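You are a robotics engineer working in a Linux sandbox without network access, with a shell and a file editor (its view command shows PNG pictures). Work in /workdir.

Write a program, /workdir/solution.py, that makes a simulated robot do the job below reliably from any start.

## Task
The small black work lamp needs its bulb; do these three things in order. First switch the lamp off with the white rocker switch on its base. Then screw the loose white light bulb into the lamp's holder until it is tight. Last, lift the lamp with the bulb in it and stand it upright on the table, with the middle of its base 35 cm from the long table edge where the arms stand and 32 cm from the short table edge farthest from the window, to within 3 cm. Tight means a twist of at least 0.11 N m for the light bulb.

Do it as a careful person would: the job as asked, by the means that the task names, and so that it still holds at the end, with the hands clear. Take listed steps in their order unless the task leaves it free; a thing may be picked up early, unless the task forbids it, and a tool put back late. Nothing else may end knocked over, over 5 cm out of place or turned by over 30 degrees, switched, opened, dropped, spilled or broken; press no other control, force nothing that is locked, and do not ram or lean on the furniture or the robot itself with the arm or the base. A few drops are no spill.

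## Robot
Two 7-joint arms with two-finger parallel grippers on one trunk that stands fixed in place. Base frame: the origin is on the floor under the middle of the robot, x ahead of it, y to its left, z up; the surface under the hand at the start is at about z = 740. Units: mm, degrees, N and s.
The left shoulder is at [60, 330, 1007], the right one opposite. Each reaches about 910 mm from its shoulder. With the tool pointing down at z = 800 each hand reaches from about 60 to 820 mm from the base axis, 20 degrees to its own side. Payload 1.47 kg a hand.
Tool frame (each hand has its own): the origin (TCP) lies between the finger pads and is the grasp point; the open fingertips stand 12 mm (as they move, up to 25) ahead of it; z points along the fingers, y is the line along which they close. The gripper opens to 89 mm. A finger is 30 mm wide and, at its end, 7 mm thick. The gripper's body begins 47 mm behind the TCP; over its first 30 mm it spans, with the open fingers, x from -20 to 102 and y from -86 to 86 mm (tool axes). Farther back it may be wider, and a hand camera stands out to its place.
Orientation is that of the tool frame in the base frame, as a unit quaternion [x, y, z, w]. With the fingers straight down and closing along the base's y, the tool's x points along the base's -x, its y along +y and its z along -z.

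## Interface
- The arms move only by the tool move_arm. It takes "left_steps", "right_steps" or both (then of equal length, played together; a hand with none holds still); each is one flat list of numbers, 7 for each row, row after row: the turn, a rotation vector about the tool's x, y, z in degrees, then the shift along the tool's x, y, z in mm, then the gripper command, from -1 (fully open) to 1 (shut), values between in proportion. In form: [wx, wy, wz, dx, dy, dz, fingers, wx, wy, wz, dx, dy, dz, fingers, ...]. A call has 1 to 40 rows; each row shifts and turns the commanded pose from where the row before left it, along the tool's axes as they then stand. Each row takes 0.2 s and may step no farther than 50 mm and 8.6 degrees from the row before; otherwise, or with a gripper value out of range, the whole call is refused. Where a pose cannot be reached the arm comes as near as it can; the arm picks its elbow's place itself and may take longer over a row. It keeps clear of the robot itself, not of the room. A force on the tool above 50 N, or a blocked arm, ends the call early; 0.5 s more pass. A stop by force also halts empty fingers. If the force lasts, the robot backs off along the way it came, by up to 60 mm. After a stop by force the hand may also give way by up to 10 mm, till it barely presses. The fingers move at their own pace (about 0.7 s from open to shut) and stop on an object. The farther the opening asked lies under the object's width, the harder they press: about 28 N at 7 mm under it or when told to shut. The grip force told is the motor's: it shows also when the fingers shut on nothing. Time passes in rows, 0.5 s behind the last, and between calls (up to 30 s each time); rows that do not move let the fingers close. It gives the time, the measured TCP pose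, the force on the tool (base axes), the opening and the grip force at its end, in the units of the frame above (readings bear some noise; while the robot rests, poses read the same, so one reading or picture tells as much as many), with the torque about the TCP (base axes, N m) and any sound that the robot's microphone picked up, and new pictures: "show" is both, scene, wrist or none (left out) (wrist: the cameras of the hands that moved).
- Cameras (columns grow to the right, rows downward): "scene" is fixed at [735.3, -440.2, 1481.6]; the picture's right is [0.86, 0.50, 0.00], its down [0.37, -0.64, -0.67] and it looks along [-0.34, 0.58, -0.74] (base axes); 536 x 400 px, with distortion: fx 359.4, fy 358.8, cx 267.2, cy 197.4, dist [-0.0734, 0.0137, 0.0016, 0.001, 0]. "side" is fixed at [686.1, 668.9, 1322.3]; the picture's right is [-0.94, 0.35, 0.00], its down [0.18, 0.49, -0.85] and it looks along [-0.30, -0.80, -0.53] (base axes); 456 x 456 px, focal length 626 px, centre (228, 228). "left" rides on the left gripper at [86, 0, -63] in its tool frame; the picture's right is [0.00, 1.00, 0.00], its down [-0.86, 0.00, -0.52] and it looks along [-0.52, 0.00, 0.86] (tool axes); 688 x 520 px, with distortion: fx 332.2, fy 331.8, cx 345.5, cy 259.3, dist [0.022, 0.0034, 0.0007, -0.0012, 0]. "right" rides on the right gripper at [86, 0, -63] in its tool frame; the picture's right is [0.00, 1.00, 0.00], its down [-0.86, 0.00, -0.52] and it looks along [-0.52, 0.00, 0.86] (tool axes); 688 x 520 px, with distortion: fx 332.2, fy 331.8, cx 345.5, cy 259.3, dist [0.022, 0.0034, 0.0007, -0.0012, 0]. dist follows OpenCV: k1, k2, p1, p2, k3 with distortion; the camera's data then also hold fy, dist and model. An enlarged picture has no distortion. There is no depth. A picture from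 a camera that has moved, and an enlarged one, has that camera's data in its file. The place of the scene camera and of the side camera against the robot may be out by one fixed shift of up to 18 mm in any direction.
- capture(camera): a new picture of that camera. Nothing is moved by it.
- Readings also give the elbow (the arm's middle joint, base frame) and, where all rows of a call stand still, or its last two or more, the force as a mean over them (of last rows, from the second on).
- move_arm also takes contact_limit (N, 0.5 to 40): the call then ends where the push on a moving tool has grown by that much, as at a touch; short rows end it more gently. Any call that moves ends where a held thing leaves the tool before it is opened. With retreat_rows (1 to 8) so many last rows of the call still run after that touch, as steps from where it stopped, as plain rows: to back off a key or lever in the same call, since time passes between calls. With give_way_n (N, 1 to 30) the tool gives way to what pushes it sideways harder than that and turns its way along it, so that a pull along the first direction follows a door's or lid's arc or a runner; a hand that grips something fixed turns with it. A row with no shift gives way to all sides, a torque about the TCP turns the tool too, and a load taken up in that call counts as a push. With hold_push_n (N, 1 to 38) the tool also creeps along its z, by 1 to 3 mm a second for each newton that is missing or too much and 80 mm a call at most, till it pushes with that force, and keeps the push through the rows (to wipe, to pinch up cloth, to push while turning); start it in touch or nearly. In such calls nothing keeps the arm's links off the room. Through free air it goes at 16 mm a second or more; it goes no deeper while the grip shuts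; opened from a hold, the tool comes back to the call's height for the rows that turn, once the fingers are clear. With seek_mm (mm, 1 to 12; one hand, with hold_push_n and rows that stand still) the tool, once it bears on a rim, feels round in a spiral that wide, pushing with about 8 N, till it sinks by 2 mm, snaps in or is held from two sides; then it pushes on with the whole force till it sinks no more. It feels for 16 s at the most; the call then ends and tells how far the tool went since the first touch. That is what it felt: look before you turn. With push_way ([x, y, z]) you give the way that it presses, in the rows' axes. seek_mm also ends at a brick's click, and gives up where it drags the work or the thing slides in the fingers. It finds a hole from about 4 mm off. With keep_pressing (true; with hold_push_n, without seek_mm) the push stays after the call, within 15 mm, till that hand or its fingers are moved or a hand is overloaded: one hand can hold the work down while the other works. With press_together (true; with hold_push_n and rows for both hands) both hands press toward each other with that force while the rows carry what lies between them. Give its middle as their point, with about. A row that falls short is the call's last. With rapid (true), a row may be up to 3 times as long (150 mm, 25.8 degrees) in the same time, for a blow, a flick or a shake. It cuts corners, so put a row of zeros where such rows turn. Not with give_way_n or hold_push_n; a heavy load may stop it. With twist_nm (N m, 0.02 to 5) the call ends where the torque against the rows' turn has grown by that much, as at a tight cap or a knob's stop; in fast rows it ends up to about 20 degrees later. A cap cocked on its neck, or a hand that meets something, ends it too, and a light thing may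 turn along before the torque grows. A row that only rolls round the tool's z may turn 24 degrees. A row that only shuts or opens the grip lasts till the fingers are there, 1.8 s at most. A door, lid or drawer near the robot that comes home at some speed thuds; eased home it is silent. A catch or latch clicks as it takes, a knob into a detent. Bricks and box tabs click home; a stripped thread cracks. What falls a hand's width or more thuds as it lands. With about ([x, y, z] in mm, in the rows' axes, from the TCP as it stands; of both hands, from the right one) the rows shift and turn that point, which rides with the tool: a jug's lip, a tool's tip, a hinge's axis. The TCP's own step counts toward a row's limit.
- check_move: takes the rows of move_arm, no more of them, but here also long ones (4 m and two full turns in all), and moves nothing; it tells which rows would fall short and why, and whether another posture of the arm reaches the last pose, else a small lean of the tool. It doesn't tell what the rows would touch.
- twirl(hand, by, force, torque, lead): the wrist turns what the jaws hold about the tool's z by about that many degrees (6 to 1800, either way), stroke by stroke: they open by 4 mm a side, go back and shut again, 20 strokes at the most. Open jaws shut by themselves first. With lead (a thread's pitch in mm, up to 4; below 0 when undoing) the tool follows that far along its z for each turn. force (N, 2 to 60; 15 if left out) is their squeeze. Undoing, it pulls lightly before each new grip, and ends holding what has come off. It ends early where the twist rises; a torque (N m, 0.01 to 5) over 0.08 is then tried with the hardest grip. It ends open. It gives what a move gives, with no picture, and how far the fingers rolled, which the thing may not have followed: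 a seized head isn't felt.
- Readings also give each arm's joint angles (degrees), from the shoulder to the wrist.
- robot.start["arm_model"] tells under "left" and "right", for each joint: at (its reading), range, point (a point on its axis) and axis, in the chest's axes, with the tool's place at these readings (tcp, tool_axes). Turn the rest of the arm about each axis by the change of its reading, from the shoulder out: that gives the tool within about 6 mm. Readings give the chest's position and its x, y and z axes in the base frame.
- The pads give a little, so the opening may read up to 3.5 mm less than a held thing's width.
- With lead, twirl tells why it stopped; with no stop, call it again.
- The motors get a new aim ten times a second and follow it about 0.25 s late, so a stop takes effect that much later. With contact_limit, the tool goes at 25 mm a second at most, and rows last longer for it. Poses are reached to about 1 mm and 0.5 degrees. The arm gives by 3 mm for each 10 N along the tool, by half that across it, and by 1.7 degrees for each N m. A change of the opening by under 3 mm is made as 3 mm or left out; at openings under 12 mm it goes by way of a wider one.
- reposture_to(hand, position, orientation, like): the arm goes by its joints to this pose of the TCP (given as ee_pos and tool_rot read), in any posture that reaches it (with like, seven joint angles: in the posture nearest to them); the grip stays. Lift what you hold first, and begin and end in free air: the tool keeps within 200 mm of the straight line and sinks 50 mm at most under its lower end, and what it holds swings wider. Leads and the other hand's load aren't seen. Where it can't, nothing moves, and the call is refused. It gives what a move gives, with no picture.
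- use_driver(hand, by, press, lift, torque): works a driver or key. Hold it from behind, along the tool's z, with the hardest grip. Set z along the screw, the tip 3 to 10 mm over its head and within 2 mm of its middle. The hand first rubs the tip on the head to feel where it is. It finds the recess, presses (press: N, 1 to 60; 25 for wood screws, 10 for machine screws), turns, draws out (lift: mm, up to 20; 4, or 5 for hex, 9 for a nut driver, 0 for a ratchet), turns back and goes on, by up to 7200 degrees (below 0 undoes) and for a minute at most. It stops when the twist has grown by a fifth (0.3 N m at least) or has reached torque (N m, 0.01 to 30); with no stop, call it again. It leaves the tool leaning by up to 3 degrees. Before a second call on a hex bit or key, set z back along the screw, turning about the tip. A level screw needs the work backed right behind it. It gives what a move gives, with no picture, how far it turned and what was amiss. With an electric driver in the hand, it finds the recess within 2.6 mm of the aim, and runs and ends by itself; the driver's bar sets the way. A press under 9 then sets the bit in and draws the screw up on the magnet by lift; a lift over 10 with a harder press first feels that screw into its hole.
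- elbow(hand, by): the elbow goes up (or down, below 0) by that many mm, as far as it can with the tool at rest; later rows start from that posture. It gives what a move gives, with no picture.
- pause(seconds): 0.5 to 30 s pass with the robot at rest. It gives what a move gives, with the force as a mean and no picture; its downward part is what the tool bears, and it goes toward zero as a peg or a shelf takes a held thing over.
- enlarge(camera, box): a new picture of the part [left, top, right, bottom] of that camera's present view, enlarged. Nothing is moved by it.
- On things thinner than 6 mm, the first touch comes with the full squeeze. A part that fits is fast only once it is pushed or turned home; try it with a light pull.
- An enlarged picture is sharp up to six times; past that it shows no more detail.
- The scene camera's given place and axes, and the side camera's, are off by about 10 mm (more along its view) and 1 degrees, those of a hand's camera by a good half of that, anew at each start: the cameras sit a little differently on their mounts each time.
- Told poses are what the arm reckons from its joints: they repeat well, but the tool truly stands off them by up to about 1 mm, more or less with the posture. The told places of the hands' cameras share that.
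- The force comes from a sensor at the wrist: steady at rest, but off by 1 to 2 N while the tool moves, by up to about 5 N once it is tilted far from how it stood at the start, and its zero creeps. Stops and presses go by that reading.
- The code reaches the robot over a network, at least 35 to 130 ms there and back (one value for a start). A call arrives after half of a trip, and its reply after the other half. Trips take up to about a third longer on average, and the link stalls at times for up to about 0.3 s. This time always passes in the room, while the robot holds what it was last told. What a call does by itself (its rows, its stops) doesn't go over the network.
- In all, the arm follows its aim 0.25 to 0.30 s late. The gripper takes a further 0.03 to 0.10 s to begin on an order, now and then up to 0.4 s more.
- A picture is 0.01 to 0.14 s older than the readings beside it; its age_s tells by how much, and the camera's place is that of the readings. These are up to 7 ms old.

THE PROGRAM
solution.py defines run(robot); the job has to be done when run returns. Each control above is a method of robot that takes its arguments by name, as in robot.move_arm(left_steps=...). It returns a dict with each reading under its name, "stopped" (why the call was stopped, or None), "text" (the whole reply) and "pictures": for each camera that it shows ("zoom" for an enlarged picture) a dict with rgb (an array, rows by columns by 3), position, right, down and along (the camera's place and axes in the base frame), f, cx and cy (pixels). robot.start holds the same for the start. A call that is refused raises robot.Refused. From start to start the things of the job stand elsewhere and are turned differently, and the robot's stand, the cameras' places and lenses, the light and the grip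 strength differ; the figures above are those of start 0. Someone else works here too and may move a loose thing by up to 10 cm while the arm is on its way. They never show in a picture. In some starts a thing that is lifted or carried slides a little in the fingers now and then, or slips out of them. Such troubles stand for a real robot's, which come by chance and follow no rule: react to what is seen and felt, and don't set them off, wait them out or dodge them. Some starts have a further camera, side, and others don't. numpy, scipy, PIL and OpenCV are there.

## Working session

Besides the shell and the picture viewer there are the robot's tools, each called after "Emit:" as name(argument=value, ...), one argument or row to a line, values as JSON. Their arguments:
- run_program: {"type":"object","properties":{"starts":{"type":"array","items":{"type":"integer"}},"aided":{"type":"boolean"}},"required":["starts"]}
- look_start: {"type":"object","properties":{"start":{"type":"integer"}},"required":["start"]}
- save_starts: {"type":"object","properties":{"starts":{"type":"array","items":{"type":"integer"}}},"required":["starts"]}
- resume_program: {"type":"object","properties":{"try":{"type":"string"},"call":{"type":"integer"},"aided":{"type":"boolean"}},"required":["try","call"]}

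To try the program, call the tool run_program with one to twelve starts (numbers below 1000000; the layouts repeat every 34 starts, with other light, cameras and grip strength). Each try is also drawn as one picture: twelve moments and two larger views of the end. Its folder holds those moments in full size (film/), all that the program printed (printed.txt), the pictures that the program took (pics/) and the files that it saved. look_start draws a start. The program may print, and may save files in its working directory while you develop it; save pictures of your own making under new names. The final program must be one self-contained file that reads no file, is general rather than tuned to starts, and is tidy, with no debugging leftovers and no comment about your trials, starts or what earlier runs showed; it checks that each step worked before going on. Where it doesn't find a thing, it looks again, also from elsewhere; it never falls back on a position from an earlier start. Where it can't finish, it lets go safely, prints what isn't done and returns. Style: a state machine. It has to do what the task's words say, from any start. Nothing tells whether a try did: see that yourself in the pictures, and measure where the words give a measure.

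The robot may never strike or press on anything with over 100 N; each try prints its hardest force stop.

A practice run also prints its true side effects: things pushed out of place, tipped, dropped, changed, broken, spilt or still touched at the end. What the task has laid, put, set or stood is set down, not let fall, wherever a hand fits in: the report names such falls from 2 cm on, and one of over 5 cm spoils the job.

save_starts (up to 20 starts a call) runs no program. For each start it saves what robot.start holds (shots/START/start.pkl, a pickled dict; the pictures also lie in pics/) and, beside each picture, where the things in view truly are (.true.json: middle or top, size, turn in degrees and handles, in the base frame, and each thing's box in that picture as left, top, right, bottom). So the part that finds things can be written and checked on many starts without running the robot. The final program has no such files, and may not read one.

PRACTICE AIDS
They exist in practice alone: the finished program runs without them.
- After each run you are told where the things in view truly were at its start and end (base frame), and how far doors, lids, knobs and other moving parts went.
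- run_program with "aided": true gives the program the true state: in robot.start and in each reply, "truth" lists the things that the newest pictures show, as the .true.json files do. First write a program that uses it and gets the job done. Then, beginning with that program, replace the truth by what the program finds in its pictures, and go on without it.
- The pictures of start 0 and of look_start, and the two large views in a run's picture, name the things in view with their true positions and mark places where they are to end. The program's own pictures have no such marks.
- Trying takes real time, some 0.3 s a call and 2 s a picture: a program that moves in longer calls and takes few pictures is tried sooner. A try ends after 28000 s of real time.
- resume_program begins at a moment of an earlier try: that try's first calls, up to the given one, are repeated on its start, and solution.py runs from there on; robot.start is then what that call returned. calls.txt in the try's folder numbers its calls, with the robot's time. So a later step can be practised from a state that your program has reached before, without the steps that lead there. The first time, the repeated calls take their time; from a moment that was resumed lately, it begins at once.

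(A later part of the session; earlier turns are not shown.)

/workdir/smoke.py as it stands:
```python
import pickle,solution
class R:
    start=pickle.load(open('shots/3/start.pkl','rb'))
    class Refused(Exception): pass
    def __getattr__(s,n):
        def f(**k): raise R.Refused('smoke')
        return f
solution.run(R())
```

```bash
cd /workdir && ls && wc -l src/* && cat build.sh && cat src/a_base.py src/b_view.py src/c_find.py
```

```text
S.py
build.sh
c1.py
c2.py
c3.py
e1.py
e2.py
exp1.py
exp2.py
exp3.py
exp4.py
exp5.py
exp6.py
fe.py
g.py
harness.py
kin.py
lg.py
lib0.py
log.txt
montage.py
p2.py
pics
pk.py
pl.py
pr.py
runs
shots
show.py
smoke.py
solution.py
src
start0
t1.py
t10.py
t11.py
t12.py
t2.py
t3.py
t4.py
t5.py
t6.py
t7.py
t8.py
t9.py
truth.py
u1.py
u2.py
v
vf.py
viz.py
  103 src/a_base.py
   63 src/b_view.py
   46 src/c_find.py
  195 src/d_fit.py
   84 src/e_rocker.py
   74 src/f_room.py
  163 src/g_arm.py
  119 src/h_plan.py
  416 src/i_job.py
 1263 total
#!/bin/bash
cd /workdir; cat src/*.py > S.py
if [ "$1" = final ]; then cp S.py solution.py; else
ST=$(python - <<'P'
import re
s=open('/workdir/src/i_job.py').read(); s=s[s.index('# ---- states'):]
print([n for n in re.findall(r'def (\w+)\(self\):',s) if not n.endswith('options')])
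P
)
(cat S.py; echo "_STATES=$ST"; cat harness.py) > solution.py; fi
python -c "import solution"
python smoke.py | tail -1; rm -f pics.pkl fits.pkl heights.npy; python -m pyflakes S.py 2>/dev/null | head
"""Switches the work lamp off, screws its bulb in and stands the lamp at a measured place on the table.

Both hand cameras look at the lamp and the bulb; models of the two are fitted to the pictures, which also
calibrates the cameras. Every motion is first played through on a model of the arm and of the room.
The job itself is the state machine in `Job`. Units are mm, degrees, N and N m, in the base frame.
"""
import itertools
from collections import Counter, namedtuple

import cv2
import numpy as np
from scipy import ndimage
from scipy.optimize import least_squares
from scipy.spatial.transform import Rotation

UP = np.array([0.0, 0.0, 1.0])
TABLE_Z = 740.0
FROM_LONG_EDGE, FROM_SHORT_EDGE = 350.0, 320.0


class Trouble(Exception):
    """A step did not go as planned."""


# ---------------------------------------------------------------- geometry

def unit(v):
    return v / np.linalg.norm(v, axis=-1, keepdims=True)


def turn(vector):
    """Rotation matrix of a rotation vector in radians."""
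    return cv2.Rodrigues(np.asarray(vector, float))[0]


def turn_vector(matrix):
    return cv2.Rodrigues(np.ascontiguousarray(matrix))[0].ravel()


def about_z(degrees):
    return turn([0.0, 0.0, np.radians(degrees)])


def heading(degrees):
    a = np.radians(degrees)
    return np.stack([np.cos(a), np.sin(a), np.zeros_like(a)], -1)


def azimuth(v):
    return np.degrees(np.arctan2(v[..., 1], v[..., 0]))


def wrap(degrees):
    return (degrees + 180.0) % 360.0 - 180.0


def ramp(x, low, high):
    return np.clip((x - low) / (high - low), 0.0, 1.0)


def soften(r):
    """Residuals whose squares give outliers little weight."""
    return np.sign(r) * np.sqrt(np.log1p(r * r))


def on_table(xy, height=0.0):
    return np.array([xy[0], xy[1], TABLE_Z + height])


def leaning(side, lean, roll=0.0):
    """Tool axes with the fingers down and the body leaning toward azimuth `side`, where at roll 0 the camera is."""
    return about_z(side) @ turn([0.0, np.radians(lean), 0.0]) @ np.diag([1.0, -1.0, -1.0]) @ about_z(roll)


class Pose(namedtuple("Pose", "origin axes")):
    def place(self, points):
        return self.origin + points @ self.axes.T

    def local(self, points):
        return (points - self.origin) @ self.axes

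    def shifted(self, by):
        return Pose(self.origin + by, self.axes)

    def turned(self, degrees, centre):
        """This pose turned about the vertical through `centre`."""
        rotation = about_z(degrees)
        return Pose(centre + rotation @ (self.origin - centre), rotation @ self.axes)

    def gap(self, other):
        angle = np.linalg.norm(turn_vector(self.axes.T @ other.axes))
        return np.linalg.norm(other.origin - self.origin), np.degrees(angle)


def path(poses, step, angle):
    """The poses after the first, with more between them so that none is over `step` and `angle` from the last."""
    out = []
    for a, b in zip(poses, poses[1:]):
        count = int(np.ceil(max(*np.divide(a.gap(b), (step, angle)), 0.01)))
        twist = turn_vector(a.axes.T @ b.axes)
        for share in np.arange(1, count + 1) / count:
            out.append(Pose(a.origin + share * (b.origin - a.origin), a.axes @ turn(share * twist)))
    return out


# ---------------------------------------------------------------- pictures

class View:
    """A hand camera's picture without distortion. `mount` is that camera's estimated error (shift, turn)."""

    def __init__(self, picture, mount):
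        self.mount = mount
        self.told_eye = np.array(picture["position"], float)
        self.told_axes = unit(np.array([picture["right"], picture["down"], picture["along"]], float))
        self.f, self.centre = picture["f"], np.array([picture["cx"], picture["cy"]])
        rgb = picture["rgb"]
        if "dist" in picture:
            ideal = np.array([[self.f, 0, self.centre[0]], [0, self.f, self.centre[1]], [0, 0, 1]])
            real = ideal.copy()
            real[1, 1] = picture["fy"]
            maps = cv2.initUndistortRectifyMap(real, np.array(picture["dist"], float), None, ideal, rgb.shape[1::-1], cv2.CV_32F)
            rgb = cv2.remap(rgb, *maps, cv2.INTER_LINEAR, borderMode=cv2.BORDER_REPLICATE)
        self.size = np.array(rgb.shape[1::-1])
        red, green, blue = cv2.split(np.log(cv2.GaussianBlur(rgb.astype(np.float32), (0, 0), 0.8) + 6))
        self.light, self.blueness, self.greenness = (red + green + blue) / 3, blue - red, green - (red + blue) / 2
        wood = (self.blueness < -0.3) & (self.blueness > -0.8) & (self.greenness > 0.04) & (self.light > 4.2)
        if wood.sum() < 500:
            wood = self.blueness <= np.percentile(self.blueness, 20)
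        self.light -= np.median(self.light[wood])
        self.blueness -= np.percentile(self.blueness[wood], 40)
        self.greenness -= np.median(self.greenness[wood])

    def camera(self, mount=None):
        mount = self.mount if mount is None else mount
        return self.told_eye + mount[:3] @ self.told_axes, turn(mount[3:]) @ self.told_axes

    @property
    def eye(self):
        return self.camera()[0]

    def project(self, points, mount=None):
        eye, axes = self.camera(mount)
        local = (points - eye) @ axes.T
        return self.centre + self.f * local[..., :2] / np.maximum(local[..., 2:], 1e-3)

    def pixels(self, image, uv, outside=0.0):
        flat = np.clip(uv.reshape(-1, 2), -9, 9999).astype(np.float32)
        padded = np.concatenate([flat, np.zeros((-len(flat) % 1024, 2), np.float32)]).reshape(-1, 1024, 2)
        values = cv2.remap(image, padded, None, cv2.INTER_LINEAR, borderValue=(outside,) * 3)
        return values.reshape((-1,) + image.shape[2:])[:len(flat)].reshape(uv.shape[:-1] + image.shape[2:])

    def sample(self, image, points, outside=0.0):
        return self.pixels(image, self.project(points), outside)

    @property
    def pale(self):
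        return ramp(self.blueness, 0.10, 0.24) * ramp(self.light, -0.55, -0.3)

    @property
    def dark(self):
        return ramp(-self.light, 0.35, 0.7) * ramp(self.blueness, 0.05, 0.2)

    @property
    def ground(self):
        """Where the picture shows bare wood or carpet."""
        return (np.abs(self.blueness) < 0.19) & (np.abs(self.greenness + 0.02) < 0.07) & (self.light > -0.9)


GRID_X, GRID_Y = np.arange(200.0, 900.0, 4.0), np.arange(-500.0, 500.0, 4.0)
GRID = np.stack(np.meshgrid(GRID_X, GRID_Y, [TABLE_Z], indexing="ij"), -1)[:, :, 0]


def lamp_likeness(view, feet, with_bulb):
    """How much the picture looks as if the lamp stood at each of `feet`."""
    near = unit((view.eye - feet) * [1, 1, 0])
    side = np.cross(UP, near)

    def mean(image, spots):
        return np.mean([view.sample(image, feet + a * near + b * side + c * UP) for a, b, c in spots], axis=0)

    arc = np.radians([-100, -65, -30, 0, 30, 65, 100])
    dark, pale = view.dark, view.pale
    base = mean(dark, [(31 * np.cos(a), 31 * np.sin(a), 13) for a in arc])
    around = mean(dark, [(47 * np.cos(a), 47 * np.sin(a), 0) for a in arc])
    if with_bulb:
        return np.sqrt(np.clip(base - around, 0, 1) * globe_likeness(view, feet + SEATED * UP))
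    holder = mean(pale, [(0, -15, 101), (0, 15, 101), (15, 0, 101), (-15, 0, 101), (18, 0, 90), (18, 0, 75), (18, 0, 60)])
    beside = mean(pale, [(0, s * 26, h) for s in (-1, 1) for h in (65, 85, 101)])
    return np.sqrt(np.clip(base - around, 0, 1) * np.clip(holder - beside, 0, 1))


def globe_likeness(view, centres):
    """How much the picture looks as if the bulb's globe were at each of `centres`."""
    sight = unit(centres - view.eye)
    a = unit(np.cross(sight, [0.6, 0.8, 0.0]))
    b = np.cross(sight, a)
    pale = view.pale * ramp(view.light, -0.3, -0.05)

    def ring(radius, count):
        angles = np.arange(count) * 2 * np.pi / count
        return np.array([view.sample(pale, centres + radius * (np.cos(t) * a + np.sin(t) * b)) for t in angles])

    rim = ring(21, 12)
    return np.clip(rim - ring(33, 12), 0, 1).mean(0) * ring(11, 6).mean(0)


def best_place(maps):
    """The grid cell on which most pictures agree, each allowed a small camera error, and its mean likeness."""
    spread = np.sort([ndimage.maximum_filter(m, 5) for m in maps], axis=0)[::-1]
    agreed = spread[:max(2, (2 * len(maps) + 2) // 3)].mean(0)
    cell = np.unravel_index(np.argmax(agreed + 0.3 * ndimage.gaussian_filter(np.mean(maps, 0), 1.5)), agreed.shape)
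    return GRID[cell], agreed[cell]
```

```bash
cd /workdir && cat src/i_job.py
```

```text
# ---------------------------------------------------------------- the job

UPRIGHT = np.eye(3)
LYING_TILT = 78.3
PUSH, TWIST, TIGHTENING = 9.0, 0.15, 20.0
HOLDER_WIDTH, HOLDER_GRIP_HEIGHT, LAMP_LIFT = 36.6, 78.0, 32.0
HOVER_HEIGHT = RIM_HEIGHT + CAP_DEPTH + 6
Stroke = namedtuple("Stroke", "lean side span")


def looking(arm, target, side, dip, distance, roll):
    """The option of looking down at `target` from azimuth `side`, the camera rolled about its line of sight."""
    sight = -heading(side) * np.cos(np.radians(dip)) - UP * np.sin(np.radians(dip))
    axes = turn(np.radians(roll) * sight) @ leaning(side, CAMERA_DIP - dip)
    return Option(arm, [Pose(target - distance * sight - axes @ CAMERA_PLACE, axes)])


def holding(held, globe, side):
    """The tool pose that has the bulb, `held` in the tool frame, upright at `globe`, the camera at azimuth `side`."""
    down = -held.axes[:, 2]
    outward = unit(CAMERA_PLACE - (CAMERA_PLACE @ down) * down)
    axes = about_z(side) @ np.array([outward, np.cross(-down, outward), -down])
    return Pose(globe - axes @ held.origin, axes)


def stepped_back(pose):
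    return pose.shifted(-80 * unit(pose.axes[:, 2] * [1, 1, 0]))


class Job:
    """Each state is a method that does one step, checks it, and gives the next state."""

    def __init__(self, robot):
        readings = dict(robot.start)
        self.arms = [Arm(robot, readings, side) for side in ("left", "right")]
        self.planner = Planner(self.arms)
        self.things = self.planner.things
        self.overview = [View(readings["pictures"][arm.side], arm.mount) for arm in self.arms]
        for view in self.overview:
            self.planner.room.add(view)
        self.sighted, self.looks = [], Counter()
        self.switched_off = self.inserted = self.tight = self.placed = False
        self.yaw = self.unwound_yaw = 0.0
        self.stroke = self.held = self.arm = None
        self.presses = self.screwed = self.carries = 0
        self.clicked = False

    def run(self):
        state, troubles = self.survey, 0
        while state:
            try:
                state = state()
            except Trouble as trouble:
                print(f"{state.__name__}: {trouble}")
                troubles += 1
                state = self.recover if troubles < 3 else None

    # ---- seeing

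    @property
    def lamp(self):
        return self.things["lamp"]

    @property
    def bulb(self):
        return self.things["bulb"]

    def expect(self, name, pose):
        self.things[name] = Thing(LAMP if name == "lamp" else BULB, pose)
        self.planner.room.leave_out(pose.origin, 50 if name == "lamp" else 40)

    def fit(self, view, name, search=20, tilt=1.0):
        thing = self.things[name]
        screens = [other for other in self.things.values() if other is not thing]
        return Fit(view, thing.shape, [thing.pose], search, tilt, screens)

    def observe(self, arm, name):
        """Measures a thing that rests on the table from where the hand is."""
        fit = self.fit(arm.view(self.things[name].hull), name)
        if fit.support < 0.6:
            raise Trouble(f"the {name} is not where it was")
        thing = self.things[name]
        shift = (fit.pose.origin - thing.pose.origin) * [1, 1, 0]
        if self.looks[arm] >= 2 and np.linalg.norm(shift) > 4:
            self.expect(name, thing.pose.shifted(shift))
            thing = self.things[name]
        if not thing.sightings:
            self.sighted.append(thing)
        thing.sightings.append(fit)
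        self.looks[arm] += 1
        calibrate([arm.mount for arm in self.arms], self.sighted)
        return fit

    def look(self, arms, name, sides):
        target = self.things[name].hull.mean(0)
        options = [looking(arm, target, side, dip, distance, roll) for distance in (240, 300) for side in sides
                   for dip in (50, 58) for roll in (0, 30, -30) for arm in arms]
        arm = self.planner.approach(options, OPEN, margins=(20, 25, 25)).arm
        self.overview.append(arm.view())
        self.planner.room.add(self.overview[-1])
        return arm

    def look_at_switch(self, arms):
        sides = sorted(range(90, 271, 15), key=lambda side: abs(abs(wrap(side - self.yaw)) - 70) + abs(side - 220) / 4)
        return self.look(arms, "lamp", sides[:5])

    def read_switch(self, fits):
        """Notes how the lamp is turned, and gives how much its rocker looks switched off."""
        reading = read_rocker(fits)
        if not reading:
            raise Trouble("the switch was not seen")
        self.yaw += wrap(reading[0] - self.yaw)
        return reading[1]

    def see_assembled(self, arm):
        """Measures the lamp with the bulb in its holder; gives the lamp's fit and the height of the globe."""
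        view = arm.view(np.r_[self.lamp.hull, self.bulb.hull])
        lamp = self.fit(view, "lamp", 15)
        if lamp.support < 0.5:
            raise Trouble("the lamp is not where it was")
        bulb = Fit(view, BULB, [Pose(lamp.pose.place((self.bulb.pose.origin[2] - TABLE_Z) * UP), UPRIGHT)], 8, 2.0,
                   [Thing(LAMP, lamp.pose)])
        if bulb.support < 0.5:
            raise Trouble("the bulb is not in the holder")
        height = lamp.pose.local(bulb.pose.place(-45 * UP))[2] + 45
        foot = on_table(lamp.pose.place(HOLDER_GRIP_HEIGHT * UP))
        if np.linalg.norm(foot - self.lamp.pose.origin) > 2.5:
            self.expect("lamp", Pose(foot, UPRIGHT))
        self.expect("bulb", Pose(self.lamp.pose.origin + height * UP, UPRIGHT))
        return lamp, height

    def see_held(self, view):
        tool = self.arm.pose
        guess = Pose(tool.place(self.held.origin), tool.axes @ self.held.axes)
        fit = Fit(view, BULB, [guess], 5, tilt=5.0)
        if fit.support < 0.5:
            raise Trouble("the bulb was not seen in the hand")
        self.hold(Pose(tool.local(fit.pose.origin), tool.axes.T @ fit.pose.axes))
        return Thing(BULB, fit.pose)

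    def hold(self, held):
        self.held = held
        self.planner.load = held.place(BULB.hull) if held else np.zeros((0, 3))

    # ---- states

    def survey(self):
        free = [arm for arm in self.arms if not (self.held and arm is self.arm)]
        views = []
        for (x, y, lean), sign in itertools.product(((300, 170, -15), (450, 160, 8)), (1, -1)):
            arm = max(free, key=lambda arm: sign * arm.shoulder[1])
            pose = Pose(on_table((x, sign * y), 335), leaning(180, lean))
            self.planner.approach([Option(arm, [pose])], OPEN, alone=len(free) == 1)
            views.append(arm.view())
            self.planner.room.add(views[-1])
        self.overview += views
        foot, likeness = best_place([lamp_likeness(view, GRID, self.inserted) for view in views])
        _log("  lamp", foot, likeness)
        self.expect("lamp", Pose(foot, UPRIGHT))
        if self.inserted:
            self.expect("bulb", Pose(foot + SEATED * UP, UPRIGHT))
            self.see_assembled(self.look(self.arms, "lamp", range(150, 271, 30)))
            return self.inspect_lamp if self.tight else self.reach_bulb
        if self.held:
            self.observe(self.look(free, "lamp", range(150, 271, 30)), "lamp")
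            return self.insert_bulb
        foot, likeness = best_place([globe_likeness(view, GRID + CAP_DEPTH * UP) for view in views])
        _log("  bulb", foot, likeness)
        self.expect("bulb", Pose(foot + CAP_DEPTH * UP, UPRIGHT))
        return self.pick_bulb if self.switched_off else self.find_switch

    def recover(self):
        arm = self.arm
        if arm:
            if self.held and abs(arm.grip(SHUT) - 2 * GLOBE_RADIUS) > 6:
                self.hold(None)
            if not self.held:
                arm.grip(AJAR)
            self.planner.park(arm)
        return self.survey

    def find_switch(self):
        fits = [self.observe(self.look([arm], "lamp", side + np.array([0, 15, -15, 30, -30])), "lamp")
                for arm in self.arms[::-1] for side in (185, 255)]
        self.read_switch(fits)
        self.goal, socket_side = measure_table(self.overview)
        self.unwound_yaw = self.yaw + unwinding_turn(self.overview[-4:], self.lamp.pose.origin, self.yaw, socket_side)
        _log("  goal", self.goal, "unwind", self.unwound_yaw - self.yaw)
        return self.press_switch

    def press_options(self):
        """Tool poses in which the lowest edge of the shut fingertips holds the rocker's outer end down, best first."""
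        base = Pose(self.lamp.pose.origin, about_z(self.yaw))
        spot, ahead, beside = base.place(on_rocker([(5.3, 0), (6.3, 0), (5.3, 1)], ROCKER_OFF))
        normal = np.cross(ahead - spot, beside - spot)
        tip = np.array([(x, y, fingertip_reach(SHUT)) for x in (-15, 15) for y in (-6.5, 6.5)])
        backs = tip * [0.55, 2, 1] - 8 * UP
        poses, costs = [], []
        for side, lean, roll in itertools.product(range(0, 360, 20), (20, 30, 40, 50), range(-180, 180, 30)):
            axes = leaning(side, lean, roll)
            heights = tip @ axes.T @ normal
            weights = np.exp(heights.min() - heights)
            if (backs @ axes.T @ normal).min() > heights.min() + 2:
                poses.append(Pose(spot - axes @ (weights @ tip / weights.sum()), axes))
                costs.append(lean / 60 - 0.3 * np.cos(np.radians(side - 180)) - 0.2 * min(weights.sum(), 2))
        body = gripper_points(SHUT)
        body = body[body[:, 2] < 5]
        room, things, _ = np.minimum(*(self.planner.gaps([pose.shifted(up * UP) for pose in poses], body) for up in (0, 15)))
        merit = np.minimum(room, 45) / 25 + np.minimum(things, 13) / 5 - costs
        return [Option(arm, [poses[k].shifted(40 * UP), poses[k]])
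                for k in np.argsort(-merit) if things[k] >= 5 for arm in self.arms]

    def press_switch(self):
        arm, (hover, pressed), _ = self.planner.approach(self.press_options(), SHUT, margins=(10, 2, 6))
        self.arm = arm
        self.fit(arm.view(self.lamp.hull), "lamp")
        arm.go([pressed.shifted(9 * UP)], 15)
        arm.settle(pressed.shifted(9 * UP))
        arm.move([arm.pose.shifted(-22 * UP)], 2, contact_limit=(14, 25, 38)[min(self.presses, 2)])
        self.presses += 1
        self.clicked = "click" in arm.heard
        arm.move([hover], 15)
        self.expect("lamp", self.lamp.pose)
        return self.check_switch

    def check_switch(self):
        offness = self.read_switch([self.observe(self.look_at_switch([self.arm]), "lamp")])
        self.switched_off = offness > (-0.1 if self.clicked else 0.1)
        if not self.switched_off and self.presses >= 3:
            raise Trouble("the switch is still on")
        return self.pick_bulb if self.switched_off else self.press_switch

    def insertion(self, held, side):
        foot = self.lamp.pose.origin
        return [holding(held, foot + height * UP, side) for height in (HOVER_HEIGHT + 20, INSERTED)]

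    def pick_options(self):
        globe = self.bulb.pose.origin
        for lean, side, arm in itertools.product((20, 30), (240, 210, 270, 180, 150, 120, 90), self.near_arms(globe)):
            grasp = Pose(globe, leaning(side, lean))
            lifted = Pose(on_table(globe, HOVER_HEIGHT + 20), grasp.axes)
            held = Pose(np.zeros(3), grasp.axes.T)
            yield Option(arm, [grasp.shifted(-75 * grasp.axes[:, 2]), grasp, lifted, *self.insertion(held, side)], side)

    def near_arms(self, point):
        return sorted(self.arms, key=lambda arm: np.linalg.norm(arm.shoulder - point) - 60 * (arm is self.arm))

    def pick_bulb(self):
        arm, (_, grasp, lifted, *_), self.side = self.planner.approach(self.pick_options(), AJAR, margins=(20, 6, 6))
        self.arm = arm
        self.observe(arm, "bulb")
        grasp = Pose(self.bulb.pose.origin, grasp.axes)
        arm.go([grasp.shifted(-45 * grasp.axes[:, 2]), grasp], 12)
        arm.settle(grasp)
        self.fit(arm.view(self.bulb.hull), "bulb", 5)
        if abs(arm.grip(SHUT) - 2 * GLOBE_RADIUS) > 5:
            raise Trouble("the bulb is not between the fingers")
        self.hold(Pose(np.zeros(3), arm.pose.axes.T @ self.things.pop("bulb").pose.axes))
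        arm.go([Pose(np.r_[grasp.origin[:2], lifted.origin[2]], grasp.axes)], 20)
        return self.insert_bulb

    def insert_bulb(self):
        arm = self.arm
        self.see_held(arm.view(arm.pose.place(self.planner.load)))
        sides = self.side, 240, 210, 270, 180, 150, 120, 90
        options = [Option(arm, self.insertion(self.held, side), side) for side in sides]
        side = self.planner.approach(options, 2 * GLOBE_RADIUS, step=25).detail
        mouth = self.lamp.pose.place(RIM_HEIGHT * UP)
        for _ in range(4):
            arm.go([holding(self.held, on_table(mouth, HOVER_HEIGHT), side)], 10, 4)
            view = arm.view(np.r_[self.lamp.hull, arm.pose.place(self.planner.load)])
            bulb = self.see_held(view)
            lamp = Fit(view, LAMP, [self.lamp.pose], 10, screens=[bulb])
            if lamp.support < 0.5:
                raise Trouble("the holder was not seen")
            cap = bulb.pose.place(-CAP_DEPTH * UP)
            mouth = lamp.pose.place(RIM_HEIGHT * UP)
            if np.linalg.norm((cap - mouth)[:2]) < 1.5 and bulb.pose.axes[2, 2] > np.cos(np.radians(1.5)):
                break
        aim = arm.pose.shifted((mouth - cap) * [1, 1, 0])
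        arm.move([aim.shifted(-2 * UP), aim.shifted(-32 * UP)], 2, contact_limit=6)
        globe = arm.pose.place(self.held.origin)
        depth = TABLE_Z + RIM_HEIGHT + CAP_DEPTH - globe[2]
        if depth < 14:
            raise Trouble(f"the cap went only {depth:.0f} mm into the holder")
        arm.grip(AJAR)
        self.hold(None)
        self.inserted = True
        self.expect("bulb", Pose(globe, UPRIGHT))
        self.see_assembled(arm)
        return self.reach_bulb

    def swing(self, stroke):
        return [Pose(self.bulb.pose.origin, leaning(stroke.side - turned, stroke.lean)) for turned in (0, stroke.span)]

    def stroke_options(self):
        """Swings of a leaning hand about the lamp's axis that are clear of the room, best first."""
        sides, globe, found = np.arange(60, 301, 10), self.bulb.pose.origin, []
        for lean in (20, 30):
            room = self.planner.gaps([Pose(globe, leaning(side, lean)) for side in sides], gripper_points(AJAR))[0]
            for arm, span, k in itertools.product(self.arms, (140, 110, 80, 60), range(len(sides))):
                if k >= span // 10:
                    merit = min(room[k - span // 10:k + 1].min(), 40) / 20 + span / 100 - lean / 50 + 0.5 * (arm is self.arm)
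                    merit -= abs(sides[k] - span / 2 - 220) / 300 + np.linalg.norm(arm.shoulder - globe) / 1000
                    found.append((merit, arm, Stroke(lean, sides[k], span)))
        for _, arm, stroke in sorted(found, key=lambda entry: -entry[0]):
            yield Option(arm, self.swing(stroke), stroke)

    def reach_bulb(self):
        self.arm, _, self.stroke = self.planner.approach(self.stroke_options(), AJAR, step=20)
        return self.grip_bulb

    def grip_bulb(self):
        arm = self.arm
        self.see_assembled(arm)
        start = self.swing(self.stroke)[0]
        arm.settle(start)
        return self.screw_bulb

    def bear_down(self, arm, unloaded):
        """Presses the lamp onto the table, so that it does not turn along."""
        for _ in range(4):
            missing = PUSH - (arm.read("force") - unloaded)[2]
            if abs(missing) < 1.5:
                return
            arm.move([arm.pose.shifted(-np.clip(missing / 2, -3, 3) * UP)], 1.5)

    def twist(self, arm, degrees, rate, **stops):
        """Turns the held bulb clockwise and follows its thread down; tells whether the turn was stopped."""
        start = arm.pose
        angles = np.linspace(0, degrees, int(np.ceil(degrees / rate)) + 1)[1:]
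        stopped = arm.move([start.turned(-a, start.origin).shifted(-a / 360 * PITCH * UP) for a in angles], **stops)
        self.screwed -= np.degrees(turn_vector(arm.pose.axes @ start.axes.T)[2])
        return bool(stopped)

    def screw_bulb(self):
        arm = self.arm
        unloaded = arm.wrench()[0]
        if abs(arm.grip(SHUT) - 2 * GLOBE_RADIUS) > 5:
            raise Trouble("the bulb is not between the fingers")
        self.bear_down(arm, unloaded)
        resisted = self.twist(arm, self.stroke.span - TIGHTENING, 5, twist_nm=TWIST - 0.04)
        if resisted:
            self.bear_down(arm, unloaded)
            resisted = self.twist(arm, 0.7 * TIGHTENING, 1.5, twist_nm=TWIST)
        if resisted:
            self.bear_down(arm, unloaded)
            self.twist(arm, 0.3 * TIGHTENING, 1.5)
        arm.grip(AJAR)
        _log("  screwed", self.screwed)
        if resisted:
            self.tight = self.see_assembled(arm)[1] < SEATED + 1.5
            if not self.tight:
                raise Trouble("the bulb binds before it is seated")
            return self.inspect_lamp
        if self.screwed > 1000:
            raise Trouble("the bulb does not get tight")
        arm.go(self.swing(self.stroke)[:1])
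        return self.grip_bulb

    def inspect_lamp(self):
        lamp, _ = self.see_assembled(self.look_at_switch(self.near_arms(self.lamp.pose.origin)))
        self.read_switch([lamp])
        self.placed = self.carries and np.linalg.norm(self.lamp.pose.origin - self.goal) < 12
        return self.finish if self.placed else self.move_lamp

    def carry_options(self):
        """Ways to the goal that unwind the cord; where one hold can't turn the lamp far enough, it is only turned."""
        foot = self.lamp.pose.origin
        winding = self.unwound_yaw - self.yaw
        most = max(abs(winding) - 25, 0)
        for amount in np.linspace(most, min(most, 40), 1 + int(most // 30)):
            degrees = np.sign(winding) * amount
            place = self.goal if abs(winding - degrees) < 60 else foot
            for middle, lean, arm in itertools.product((180, 190, 170, 200, 160, 215, 145, 230, 130, 250, 110), (55, 65),
                                                       self.near_arms((foot + place) / 2)):
                take = Pose(foot + HOLDER_GRIP_HEIGHT * UP, leaning(middle - degrees / 2, lean))
                way = [take.turned(t * degrees, foot).shifted(t * t * (place - foot) + LAMP_LIFT * UP) for t in np.linspace(0, 1, 7)]
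                put = way[-1].shifted(-LAMP_LIFT * UP)
                yield Option(arm, [stepped_back(take), take, *way, put, stepped_back(put)])

    def move_lamp(self):
        self.carries += 1
        arm, (_, take, lifted, *way, _, _), _ = self.planner.approach(self.carry_options(), AJAR)
        self.arm = arm
        self.see_assembled(arm)
        shift = self.lamp.pose.origin - on_table(take.origin)
        arm.go([take.shifted(shift)], 15)
        arm.settle(take.shifted(shift))
        if abs(arm.grip(SHUT) - HOLDER_WIDTH) > 4:
            raise Trouble("the holder is not between the fingers")
        arm.go([lifted.shifted(shift)], 8)
        arm.wrench()
        stopped = arm.move(way, 5, 3, contact_limit=3.5)
        arm.wrench()
        if stopped:
            print("carry:", stopped[:80])
        arm.move([arm.pose.shifted(-(LAMP_LIFT + 10) * UP)], 2, contact_limit=10)
        arm.wrench()
        arm.grip(AJAR)
        foot = on_table(arm.pose.origin)
        self.yaw += np.degrees(turn_vector(arm.pose.axes @ take.axes.T)[2])
        self.expect("lamp", Pose(foot, UPRIGHT))
        self.expect("bulb", Pose(foot + SEATED * UP, UPRIGHT))
        arm.go([stepped_back(arm.pose)], 15)
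        return self.inspect_lamp if self.carries < 4 else self.finish

    def finish(self):
        for arm in self.arms:
            self.planner.park(arm)


def run(robot):
    Job(robot).run()
```

```bash
cd /workdir && cat src/d_fit.py src/e_rocker.py src/f_room.py
```

```text
class Shape:
    """A solid of revolution: its outline (height, radius), its crisp circles, and a globe round the origin.

    `flanks` are the ranges of height over which its sides show as edges; `marks` are two heights on its axis.
    """

    def __init__(self, outline, circles, flanks, marks, globe=0.0):
        self.heights, self.radii = np.array(outline, float).T
        self.circles, self.flanks, self.globe = circles, flanks, globe
        self.marks = np.outer(marks, UP)
        height, radius = np.mgrid[-150:200, 0:150]
        self.field = ndimage.distance_transform_edt((radius > self.radius(height)) & (np.hypot(height, radius) >= globe))
        rings = [*outline, *((globe * np.sin(a), globe * np.cos(a)) for a in np.radians([0, 45, 85]) if globe)]
        self.hull = np.concatenate([r * heading(np.arange(0, 360, 30.0)) + h * UP for h, r in rings])

    def radius(self, height):
        return np.interp(height, self.heights, self.radii, left=-1, right=-1)

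    def distance(self, points):
        cells = [points[..., 2] + 150, np.hypot(points[..., 0], points[..., 1])]
        return ndimage.map_coordinates(self.field, cells, order=1, mode="nearest")

    def hides(self, points, eye):
        ray = points[..., None, :] + np.arange(2.0, 130.0, 2.0)[:, None] * unit(eye - points)[..., None, :]
        inside = np.hypot(ray[..., 0], ray[..., 1]) < self.radius(ray[..., 2]) - 0.7
        return (inside | (np.linalg.norm(ray, axis=-1) < self.globe - 0.7)).any(-1)

    def contour(self, eye):
        """Points and tangents of the edges that are seen from `eye`, all in the solid's own frame."""
        points, tangents = [], []
        for height, radius in self.circles:
            out = heading(np.linspace(0, 360, int(20 + radius), endpoint=False))
            points.append(radius * out + height * UP)
            tangents.append(np.cross(UP, out))
        for low, high in self.flanks:
            height = np.arange(low, high, 2.5)
            radius = self.radius(height)
            slope = self.radius(height + 0.5) - self.radius(height - 0.5)
            cosine = (radius + slope * (eye[2] - height)) / np.hypot(*eye[:2])
            seen = np.abs(cosine) < 1
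            for sign in (-1, 1):
                out = heading(azimuth(eye) + sign * np.degrees(np.arccos(cosine[seen])))
                points.append(radius[seen, None] * out + height[seen, None] * UP)
                tangents.append(unit(slope[seen, None] * out + UP))
        if self.globe:
            sight, share = unit(eye), self.globe / np.linalg.norm(eye)
            a = unit(np.cross(sight, [0.6, 0.8, 0.0]))
            out = heading(np.arange(0, 360, 6.0)) @ np.array([a, np.cross(sight, a), sight])
            rim = self.globe * (share * sight + np.sqrt(1 - share ** 2) * out)
            free = (rim[:, 2] > self.heights[-1]) & ~self.hides(rim, 2 * rim - eye)
            points.append(rim[free])
            tangents.append(np.cross(sight, out[free]))
        points, tangents = np.concatenate(points), np.concatenate(tangents)
        seen = ~self.hides(points, eye)
        return points[seen], tangents[seen]


RIM_HEIGHT, CAP_DEPTH, GLOBE_RADIUS = 101.0, 78.3, 26.9
INSERTED, SEATED, PITCH = 161.5, 154.3, 3.6
LAMP = Shape([(0, 38.5), (13, 38.5), (16, 5), (53.4, 5), (53.5, 18.3), (RIM_HEIGHT, 18.3)], flanks=[(56, 99)],
             circles=[(RIM_HEIGHT, 18.35), (RIM_HEIGHT, 13.5), (53.5, 18.3), (1, 38.5), (12.7, 38.5)], marks=(10, RIM_HEIGHT))
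BULB = Shape([(-CAP_DEPTH, 12.0), (-53.1, 12.5), (-44, 13.8), (-34, 18.2), (-29, 19.8), (-15, 22.3)], globe=GLOBE_RADIUS,
             flanks=[(-71, -54), (-52, -18)], circles=[(-53.1, 12.4), (-72.7, 12.0)], marks=(0, -60))


class Thing:
    """A shape at rest in one place, and what the cameras saw of it there."""

    def __init__(self, shape, pose):
        self.shape, self.pose, self.sightings = shape, pose, []

    @property
    def hull(self):
        return self.pose.place(self.shape.hull)

    def distance(self, points):
        return self.shape.distance(self.pose.local(points))

    def hides(self, points, eye):
        return self.shape.hides(self.pose.local(points), self.pose.local(eye))


class Fit:
    """A shape laid onto the edges of one picture.

    It is sought within `search` mm of the guessed poses and may tilt by about `tilt` degrees; the things in
    `screens` may hide parts of it. `support` is the share of its contour on which an edge was found.
    """

    def __init__(self, view, shape, guesses, search, tilt=1.0, screens=()):
        self.view, self.shape, self.screens = view, shape, screens
        self.scale = view.f / np.linalg.norm(guesses[0].origin - view.eye)
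        blurred = cv2.GaussianBlur(np.dstack([view.light, 1.5 * view.blueness]), (0, 0), max(0.25 * self.scale, 0.5))
        self.slopes = [cv2.Sobel(blurred, cv2.CV_32F, *order) * self.scale / 8 for order in ((1, 0), (0, 1))]
        self.pose = guess = max((self.slide(guess, search) for guess in guesses), key=lambda found: found[0])[1]
        for reach in (3.0, 2.0, 1.2, 1.0):
            self.snap(reach)
            self.settle(guess, tilt)
        self.support = np.sum(np.abs(self.misses(self.pose)) < 0.5) / max(self.count, 50)

    @property
    def pose(self):
        """Kept relative to the camera, so that it follows when the camera's calibration gets better."""
        eye, axes = self.view.camera()
        return Pose(eye + self.relative.origin @ axes, axes.T @ self.relative.axes)

    @pose.setter
    def pose(self, pose):
        eye, axes = self.view.camera()
        self.relative = Pose(axes @ (pose.origin - eye), axes @ pose.axes)

    def trace(self, pose):
        """The contour's points in sight, their pixels and its normals there."""
        points, tangents = self.shape.contour(pose.local(self.view.eye))
        uv = self.view.project(pose.place(points))
        along = unit(self.view.project(pose.place(points + 0.1 * tangents)) - uv + 1e-9)
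        seen = np.all((uv > 3) & (uv < self.view.size - 4), axis=1)
        for thing in self.screens:
            seen &= ~thing.hides(pose.place(points), self.view.eye)
        return points[seen], uv[seen], along[seen, ::-1] * [1, -1]

    def strength(self, uv, normals):
        across = sum(self.view.pixels(self.slopes[k], uv) * normals[..., k, None] for k in (0, 1))
        return np.linalg.norm(across, axis=-1)

    def slide(self, guess, search):
        steps = np.arange(-search, search + 0.1, 0.6)
        shifts = np.stack(np.meshgrid(steps, steps), -1).reshape(-1, 1, 2)
        eye, axes = self.view.camera()
        best = -1.0, guess
        for farther in np.arange(-(search // 4), search // 4 + 1) * 4.0:
            pose = guess.shifted(farther * unit(guess.origin - eye))
            points, uv, normals = self.trace(pose)
            depth = (pose.place(points) - eye) @ axes[2]
            strength = self.strength(uv + self.view.f * shifts / depth[:, None], normals)
            score = np.tanh(strength / 0.15).sum(1) / max(len(uv), 50)
            if score.max() > best[0]:
                best = score.max(), pose.shifted(shifts[score.argmax(), 0] @ axes[:2])
        return best

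    def snap(self, reach):
        points, uv, normals = self.trace(self.pose)
        offsets = np.arange(-reach, reach + 0.01, 0.1)
        line = uv[:, None] + self.scale * offsets[:, None] * normals[:, None]
        strength = self.strength(line, normals[:, None])
        peak = np.argmax(strength * np.exp(-(offsets / reach) ** 2), axis=1)
        rows = np.arange(len(uv))
        for _ in range(4):
            around = np.clip(peak[:, None] + [-1, 0, 1], 0, len(offsets) - 1)
            peak = around[rows, strength[rows[:, None], around].argmax(1)]
        good = (strength[rows, peak] > 0.05) & (peak > 0) & (peak < len(offsets) - 1)
        self.count = len(uv)
        self.points, self.normals, self.edges = points[good], normals[good], line[rows, peak][good]

    def misses(self, pose):
        """How far, in mm, the edges found lie from the shape at that pose."""
        return np.sum((self.view.project(pose.place(self.points)) - self.edges) * self.normals, axis=1) / self.scale

    def settle(self, guess, tilt):
        start = self.pose

        def moved(x):
            return Pose(start.origin + x[:3], turn(np.radians(x[3:])) @ start.axes)

        def residuals(x):
            pose = moved(x)
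            drift = np.degrees(turn_vector(pose.axes @ guess.axes.T))
            return np.r_[soften(self.misses(pose) / 0.3), (pose.origin - guess.origin) / 5, drift / tilt]

        self.pose = moved(least_squares(residuals, np.zeros(6), max_nfev=15).x)


def calibrate(mounts, things):
    """Finds the cameras' mounting errors and the things' places that agree best with all sightings."""
    usual = np.array([4, 4, 10, 0.008, 0.008, 0.008])
    split = 6 * len(mounts)

    def residuals(x):
        trial = {id(mount): error * usual for mount, error in zip(mounts, x[:split].reshape(-1, 6))}
        out = [x[:split]]
        for thing, shift in zip(things, x[split:].reshape(-1, 2)):
            marks = thing.pose.place(thing.shape.marks) + np.r_[shift, 0]
            for fit in thing.sightings:
                eye, axes = fit.view.camera(trial[id(fit.view.mount)])
                misses = (marks - eye) @ axes.T - fit.relative.place(thing.shape.marks)
                out.append(2 * soften((misses / [1.0, 1.0, 2.0]).ravel()))
        return np.concatenate(out)

    x = least_squares(residuals, np.r_[np.ravel(np.divide(mounts, usual)), np.zeros(2 * len(things))], max_nfev=60).x
    for mount, error in zip(mounts, x[:split].reshape(-1, 6)):
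        mount[:] = error * usual
    for thing, shift in zip(things, x[split:].reshape(-1, 2)):
        thing.pose = thing.pose.shifted(np.r_[shift, 0])


ROCKER_PIVOT = np.array([24.7, 2.1, 17.4])
ROCKER_HALF = np.array([9.65, 6.6])
ROCKER_TOP = 4.4
ROCKER_ON, ROCKER_OFF = 1.5, -18.5


def on_rocker(xy, tilt):
    """Points of the rocker's face, whose outer end is raised by `tilt` degrees, in the frame of the lamp's base."""
    return ROCKER_PIVOT + np.c_[xy, np.full(len(xy), ROCKER_TOP)] @ turn([0.0, -np.radians(tilt), 0.0]).T


def in_picture(fit, points, yaws):
    """Pixels of points on the lamp's base, turned by each of `yaws`, and whether the holder leaves them in sight."""
    turned = np.array([points @ about_z(yaw).T for yaw in yaws])
    return fit.view.project(fit.pose.place(turned)), ~LAMP.hides(turned, fit.pose.local(fit.view.eye))


ROCKER_PATCH = on_rocker(np.array([(a, b) for a in (-7, -2.5, 2.5, 7) for b in (-4.5, 0, 4.5)]), 0)


def rocker_yaw(fits):
    """The lamp's turn at which a white patch lies where its rocker is, and how much of that patch was seen."""
    yaws = np.arange(0.0, 360.0, 3.0)
    score = np.zeros(len(yaws))
    for fit in fits:
        uv, seen = in_picture(fit, ROCKER_PATCH, yaws)
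        white = ramp(fit.view.blueness, 0.1, 0.2) * ramp(fit.view.light, -0.3, -0.1)
        score += np.mean(seen * (2 * fit.view.pixels(white, uv) - 1), axis=1)
    score = ndimage.gaussian_filter1d(score, 1.5, mode="wrap")
    return yaws[score.argmax()], score.max()


def rocker_match(fit, yaws, tilts):
    """How well the outline of the rocker's face fits one picture, for each tilt and each turn of the lamp."""
    view = fit.view
    uv, seen = in_picture(fit, ROCKER_PATCH, [np.mean(yaws)])
    if seen.mean() < 0.3:
        return np.zeros((len(tilts), len(yaws)))
    light, blueness = (np.median(view.pixels(image, uv[seen])) for image in (view.light, view.blueness))
    face = ramp(view.light - light, -0.2, -0.06) * ramp(view.blueness - blueness, -0.16, -0.06)
    corners = np.array([(1, 1), (-1, 1), (-1, -1), (1, -1), (1, 1)]) * ROCKER_HALF
    rim = np.concatenate([np.linspace(a, b, 12)[1:-1] for a, b in zip(corners, corners[1:])])
    outward = np.repeat([(0, 1), (-1, 0), (0, -1), (1, 0)], 10, axis=0)
    slack = np.array(list(itertools.product((-0.6, 0, 0.6), repeat=2)))[:, None, None] * fit.scale
    table = []
    for tilt in tilts:
        score = 0.0
        for margin in (0.4, 1.0):
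            inner, _ = in_picture(fit, on_rocker(rim - margin * outward, tilt), yaws)
            outer, seen = in_picture(fit, on_rocker(rim + margin * outward, tilt), yaws)
            score = score + np.mean(seen * (view.pixels(face, inner + slack) - view.pixels(face, outer + slack)), -1) / 2
        table.append(score.max(0))
    return np.array(table)


def read_rocker(fits):
    """The lamp's turn, and by how much "off" fits better than "on"; None if too little of the rocker was seen."""
    yaw, amount = rocker_yaw(fits)
    if amount < 0.6:
        return None
    yaws = yaw + np.arange(-12, 12.1, 1.0)
    on, off = sum(rocker_match(fit, yaws, (ROCKER_ON, ROCKER_OFF)) for fit in fits)
    return yaws[np.maximum(on, off).argmax()], off.max() - on.max()


CORD_EXIT = -68.0


def unwinding_turn(views, foot, yaw, toward):
    """The turn of the lamp that makes its cord leave toward azimuth `toward` without being wound round the base."""
    def likelihood(degrees):
        out = heading(yaw + CORD_EXIT + np.linspace(0, degrees, 24))
        spots = np.arange(43.0, 110.0, 1.5)[:, None, None] * out + 3 * UP
        found, seen = 0.0, 0.0
        for view in views:
            free = ~LAMP.hides(spots - 2 * out, view.eye - foot)
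            cord = view.sample(view.dark, foot + spots) * view.sample(view.ground.astype(np.float32), foot + spots + 10 * out)
            found, seen = found + free[0] * (cord * free).max(0), seen + free[0]
        return np.sum(found / np.maximum(seen, 1)) / max(np.count_nonzero(seen), 1) - abs(degrees) / 500

    short = wrap(toward - yaw - CORD_EXIT)
    return max((short, short - 360 * np.sign(short)), key=likelihood)


def table_edge(views, outward, stretch, span):
    """Points on the table's straight edge that faces about azimuth `outward`, where wood steps down to a darker floor."""
    distances = np.arange(*span, 2.0)
    best = 0.35, None
    for normal in heading(outward + np.arange(-8, 8.1, 0.5)):
        points = distances[:, None, None] * normal + np.linspace(*stretch, 40)[:, None] * np.cross(UP, normal) + TABLE_Z * UP
        votes = 0
        for view in views:
            inner, outer = (view.sample(view.light, points + d * normal, np.nan) for d in (-3, 3))
            step = ndimage.gaussian_filter1d(np.nan_to_num(inner - outer), 1.0, axis=0)
            wood = (np.abs(view.sample(view.blueness, points - 4 * normal)) < 0.19) & (inner > -0.3)
            votes = votes + (wood & (step > 0.08) & (step == ndimage.maximum_filter1d(step, 7, axis=0)))
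        score = np.minimum(ndimage.convolve1d(1.0 * votes, [0.3, 0.7, 1.0, 0.7, 0.3], axis=0), 1).mean(1)
        if score.max() > best[0]:
            first = np.argmax(score > 0.6 * score.max())
            band = slice(max(first - 3, 0), first + 8)
            best = score.max(), np.repeat(points[band].reshape(-1, 3), votes[band].ravel(), axis=0)
    if best[1] is None:
        raise Trouble("an edge of the table was not found")
    return best[1]


def measure_table(views):
    """The lamp's goal, and the azimuth that the short edge away from the window faces."""
    long_edge = table_edge(views, 180, (-150, 200), (-420, -100))
    short_edge = table_edge(views, 90, (-560, -320), (100, 520))

    def residuals(x):
        goal = on_table(x)
        return soften(np.r_[(long_edge - goal) @ heading(x[2] + 90) - FROM_LONG_EDGE,
                            (short_edge - goal) @ heading(x[2]) - FROM_SHORT_EDGE] / 2)

    x = least_squares(residuals, [long_edge[:, 0].mean() + FROM_LONG_EDGE, short_edge[:, 1].mean() - FROM_SHORT_EDGE, 90.0]).x
    return on_table(x), x[2]


class Room:
    """Distances to the bulky things on the table; space counts as taken until a picture shows it empty."""

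    CELL = 6.0
    LOW = np.array([120.0, -620.0, TABLE_Z])

    def __init__(self, shoulders):
        self.cells = self.LOW + self.CELL * np.moveaxis(np.indices((140, 207, 80)), 0, -1)
        self.levels = self.cells[:, :, :40:2]
        self.ceiling = np.where(np.min([self.span(s) for s in shoulders], axis=0) < 560, TABLE_Z + 140, 2000.0)
        self.views, self.field = [], None

    def span(self, point):
        return np.linalg.norm(self.cells[:, :, 0, :2] - point[:2], axis=-1)

    def add(self, view):
        ground = cv2.erode(cv2.medianBlur(view.ground.astype(np.uint8), 5), np.ones((3, 3), np.uint8))
        self.views.append((view, ground.astype(np.float32)))
        self.field = None

    def leave_out(self, centre, radius):
        """Takes a thing that is modelled by itself out of the map."""
        self.ceiling[self.span(centre) < radius] = TABLE_Z
        self.field = None

    def distance(self, points):
        if self.field is None:
            free = np.any([view.sample(ground, self.levels) > 0.9 for view, ground in self.views], axis=0)
            airy = ndimage.minimum_filter1d(free, 3, axis=2, origin=-1)
            z = self.levels[..., 2]
            tops = airy & ~np.pad(airy, ((0, 0), (0, 0), (1, 0)))[:, :, :-1] & (z < TABLE_Z + 140)
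            heights = np.maximum(np.where(airy, z, np.inf).min(2), np.where(tops, z, 0).max(2))
            self.heights = ndimage.grey_opening(np.minimum(heights, self.ceiling), size=(5, 5))
            self.field = self.CELL * ndimage.distance_transform_edt(self.cells[..., 2] > self.heights[..., None] - self.CELL)
        cells = np.moveaxis((points - self.LOW) / self.CELL, -1, 0)
        return ndimage.map_coordinates(self.field, cells, order=1, mode="nearest")
```

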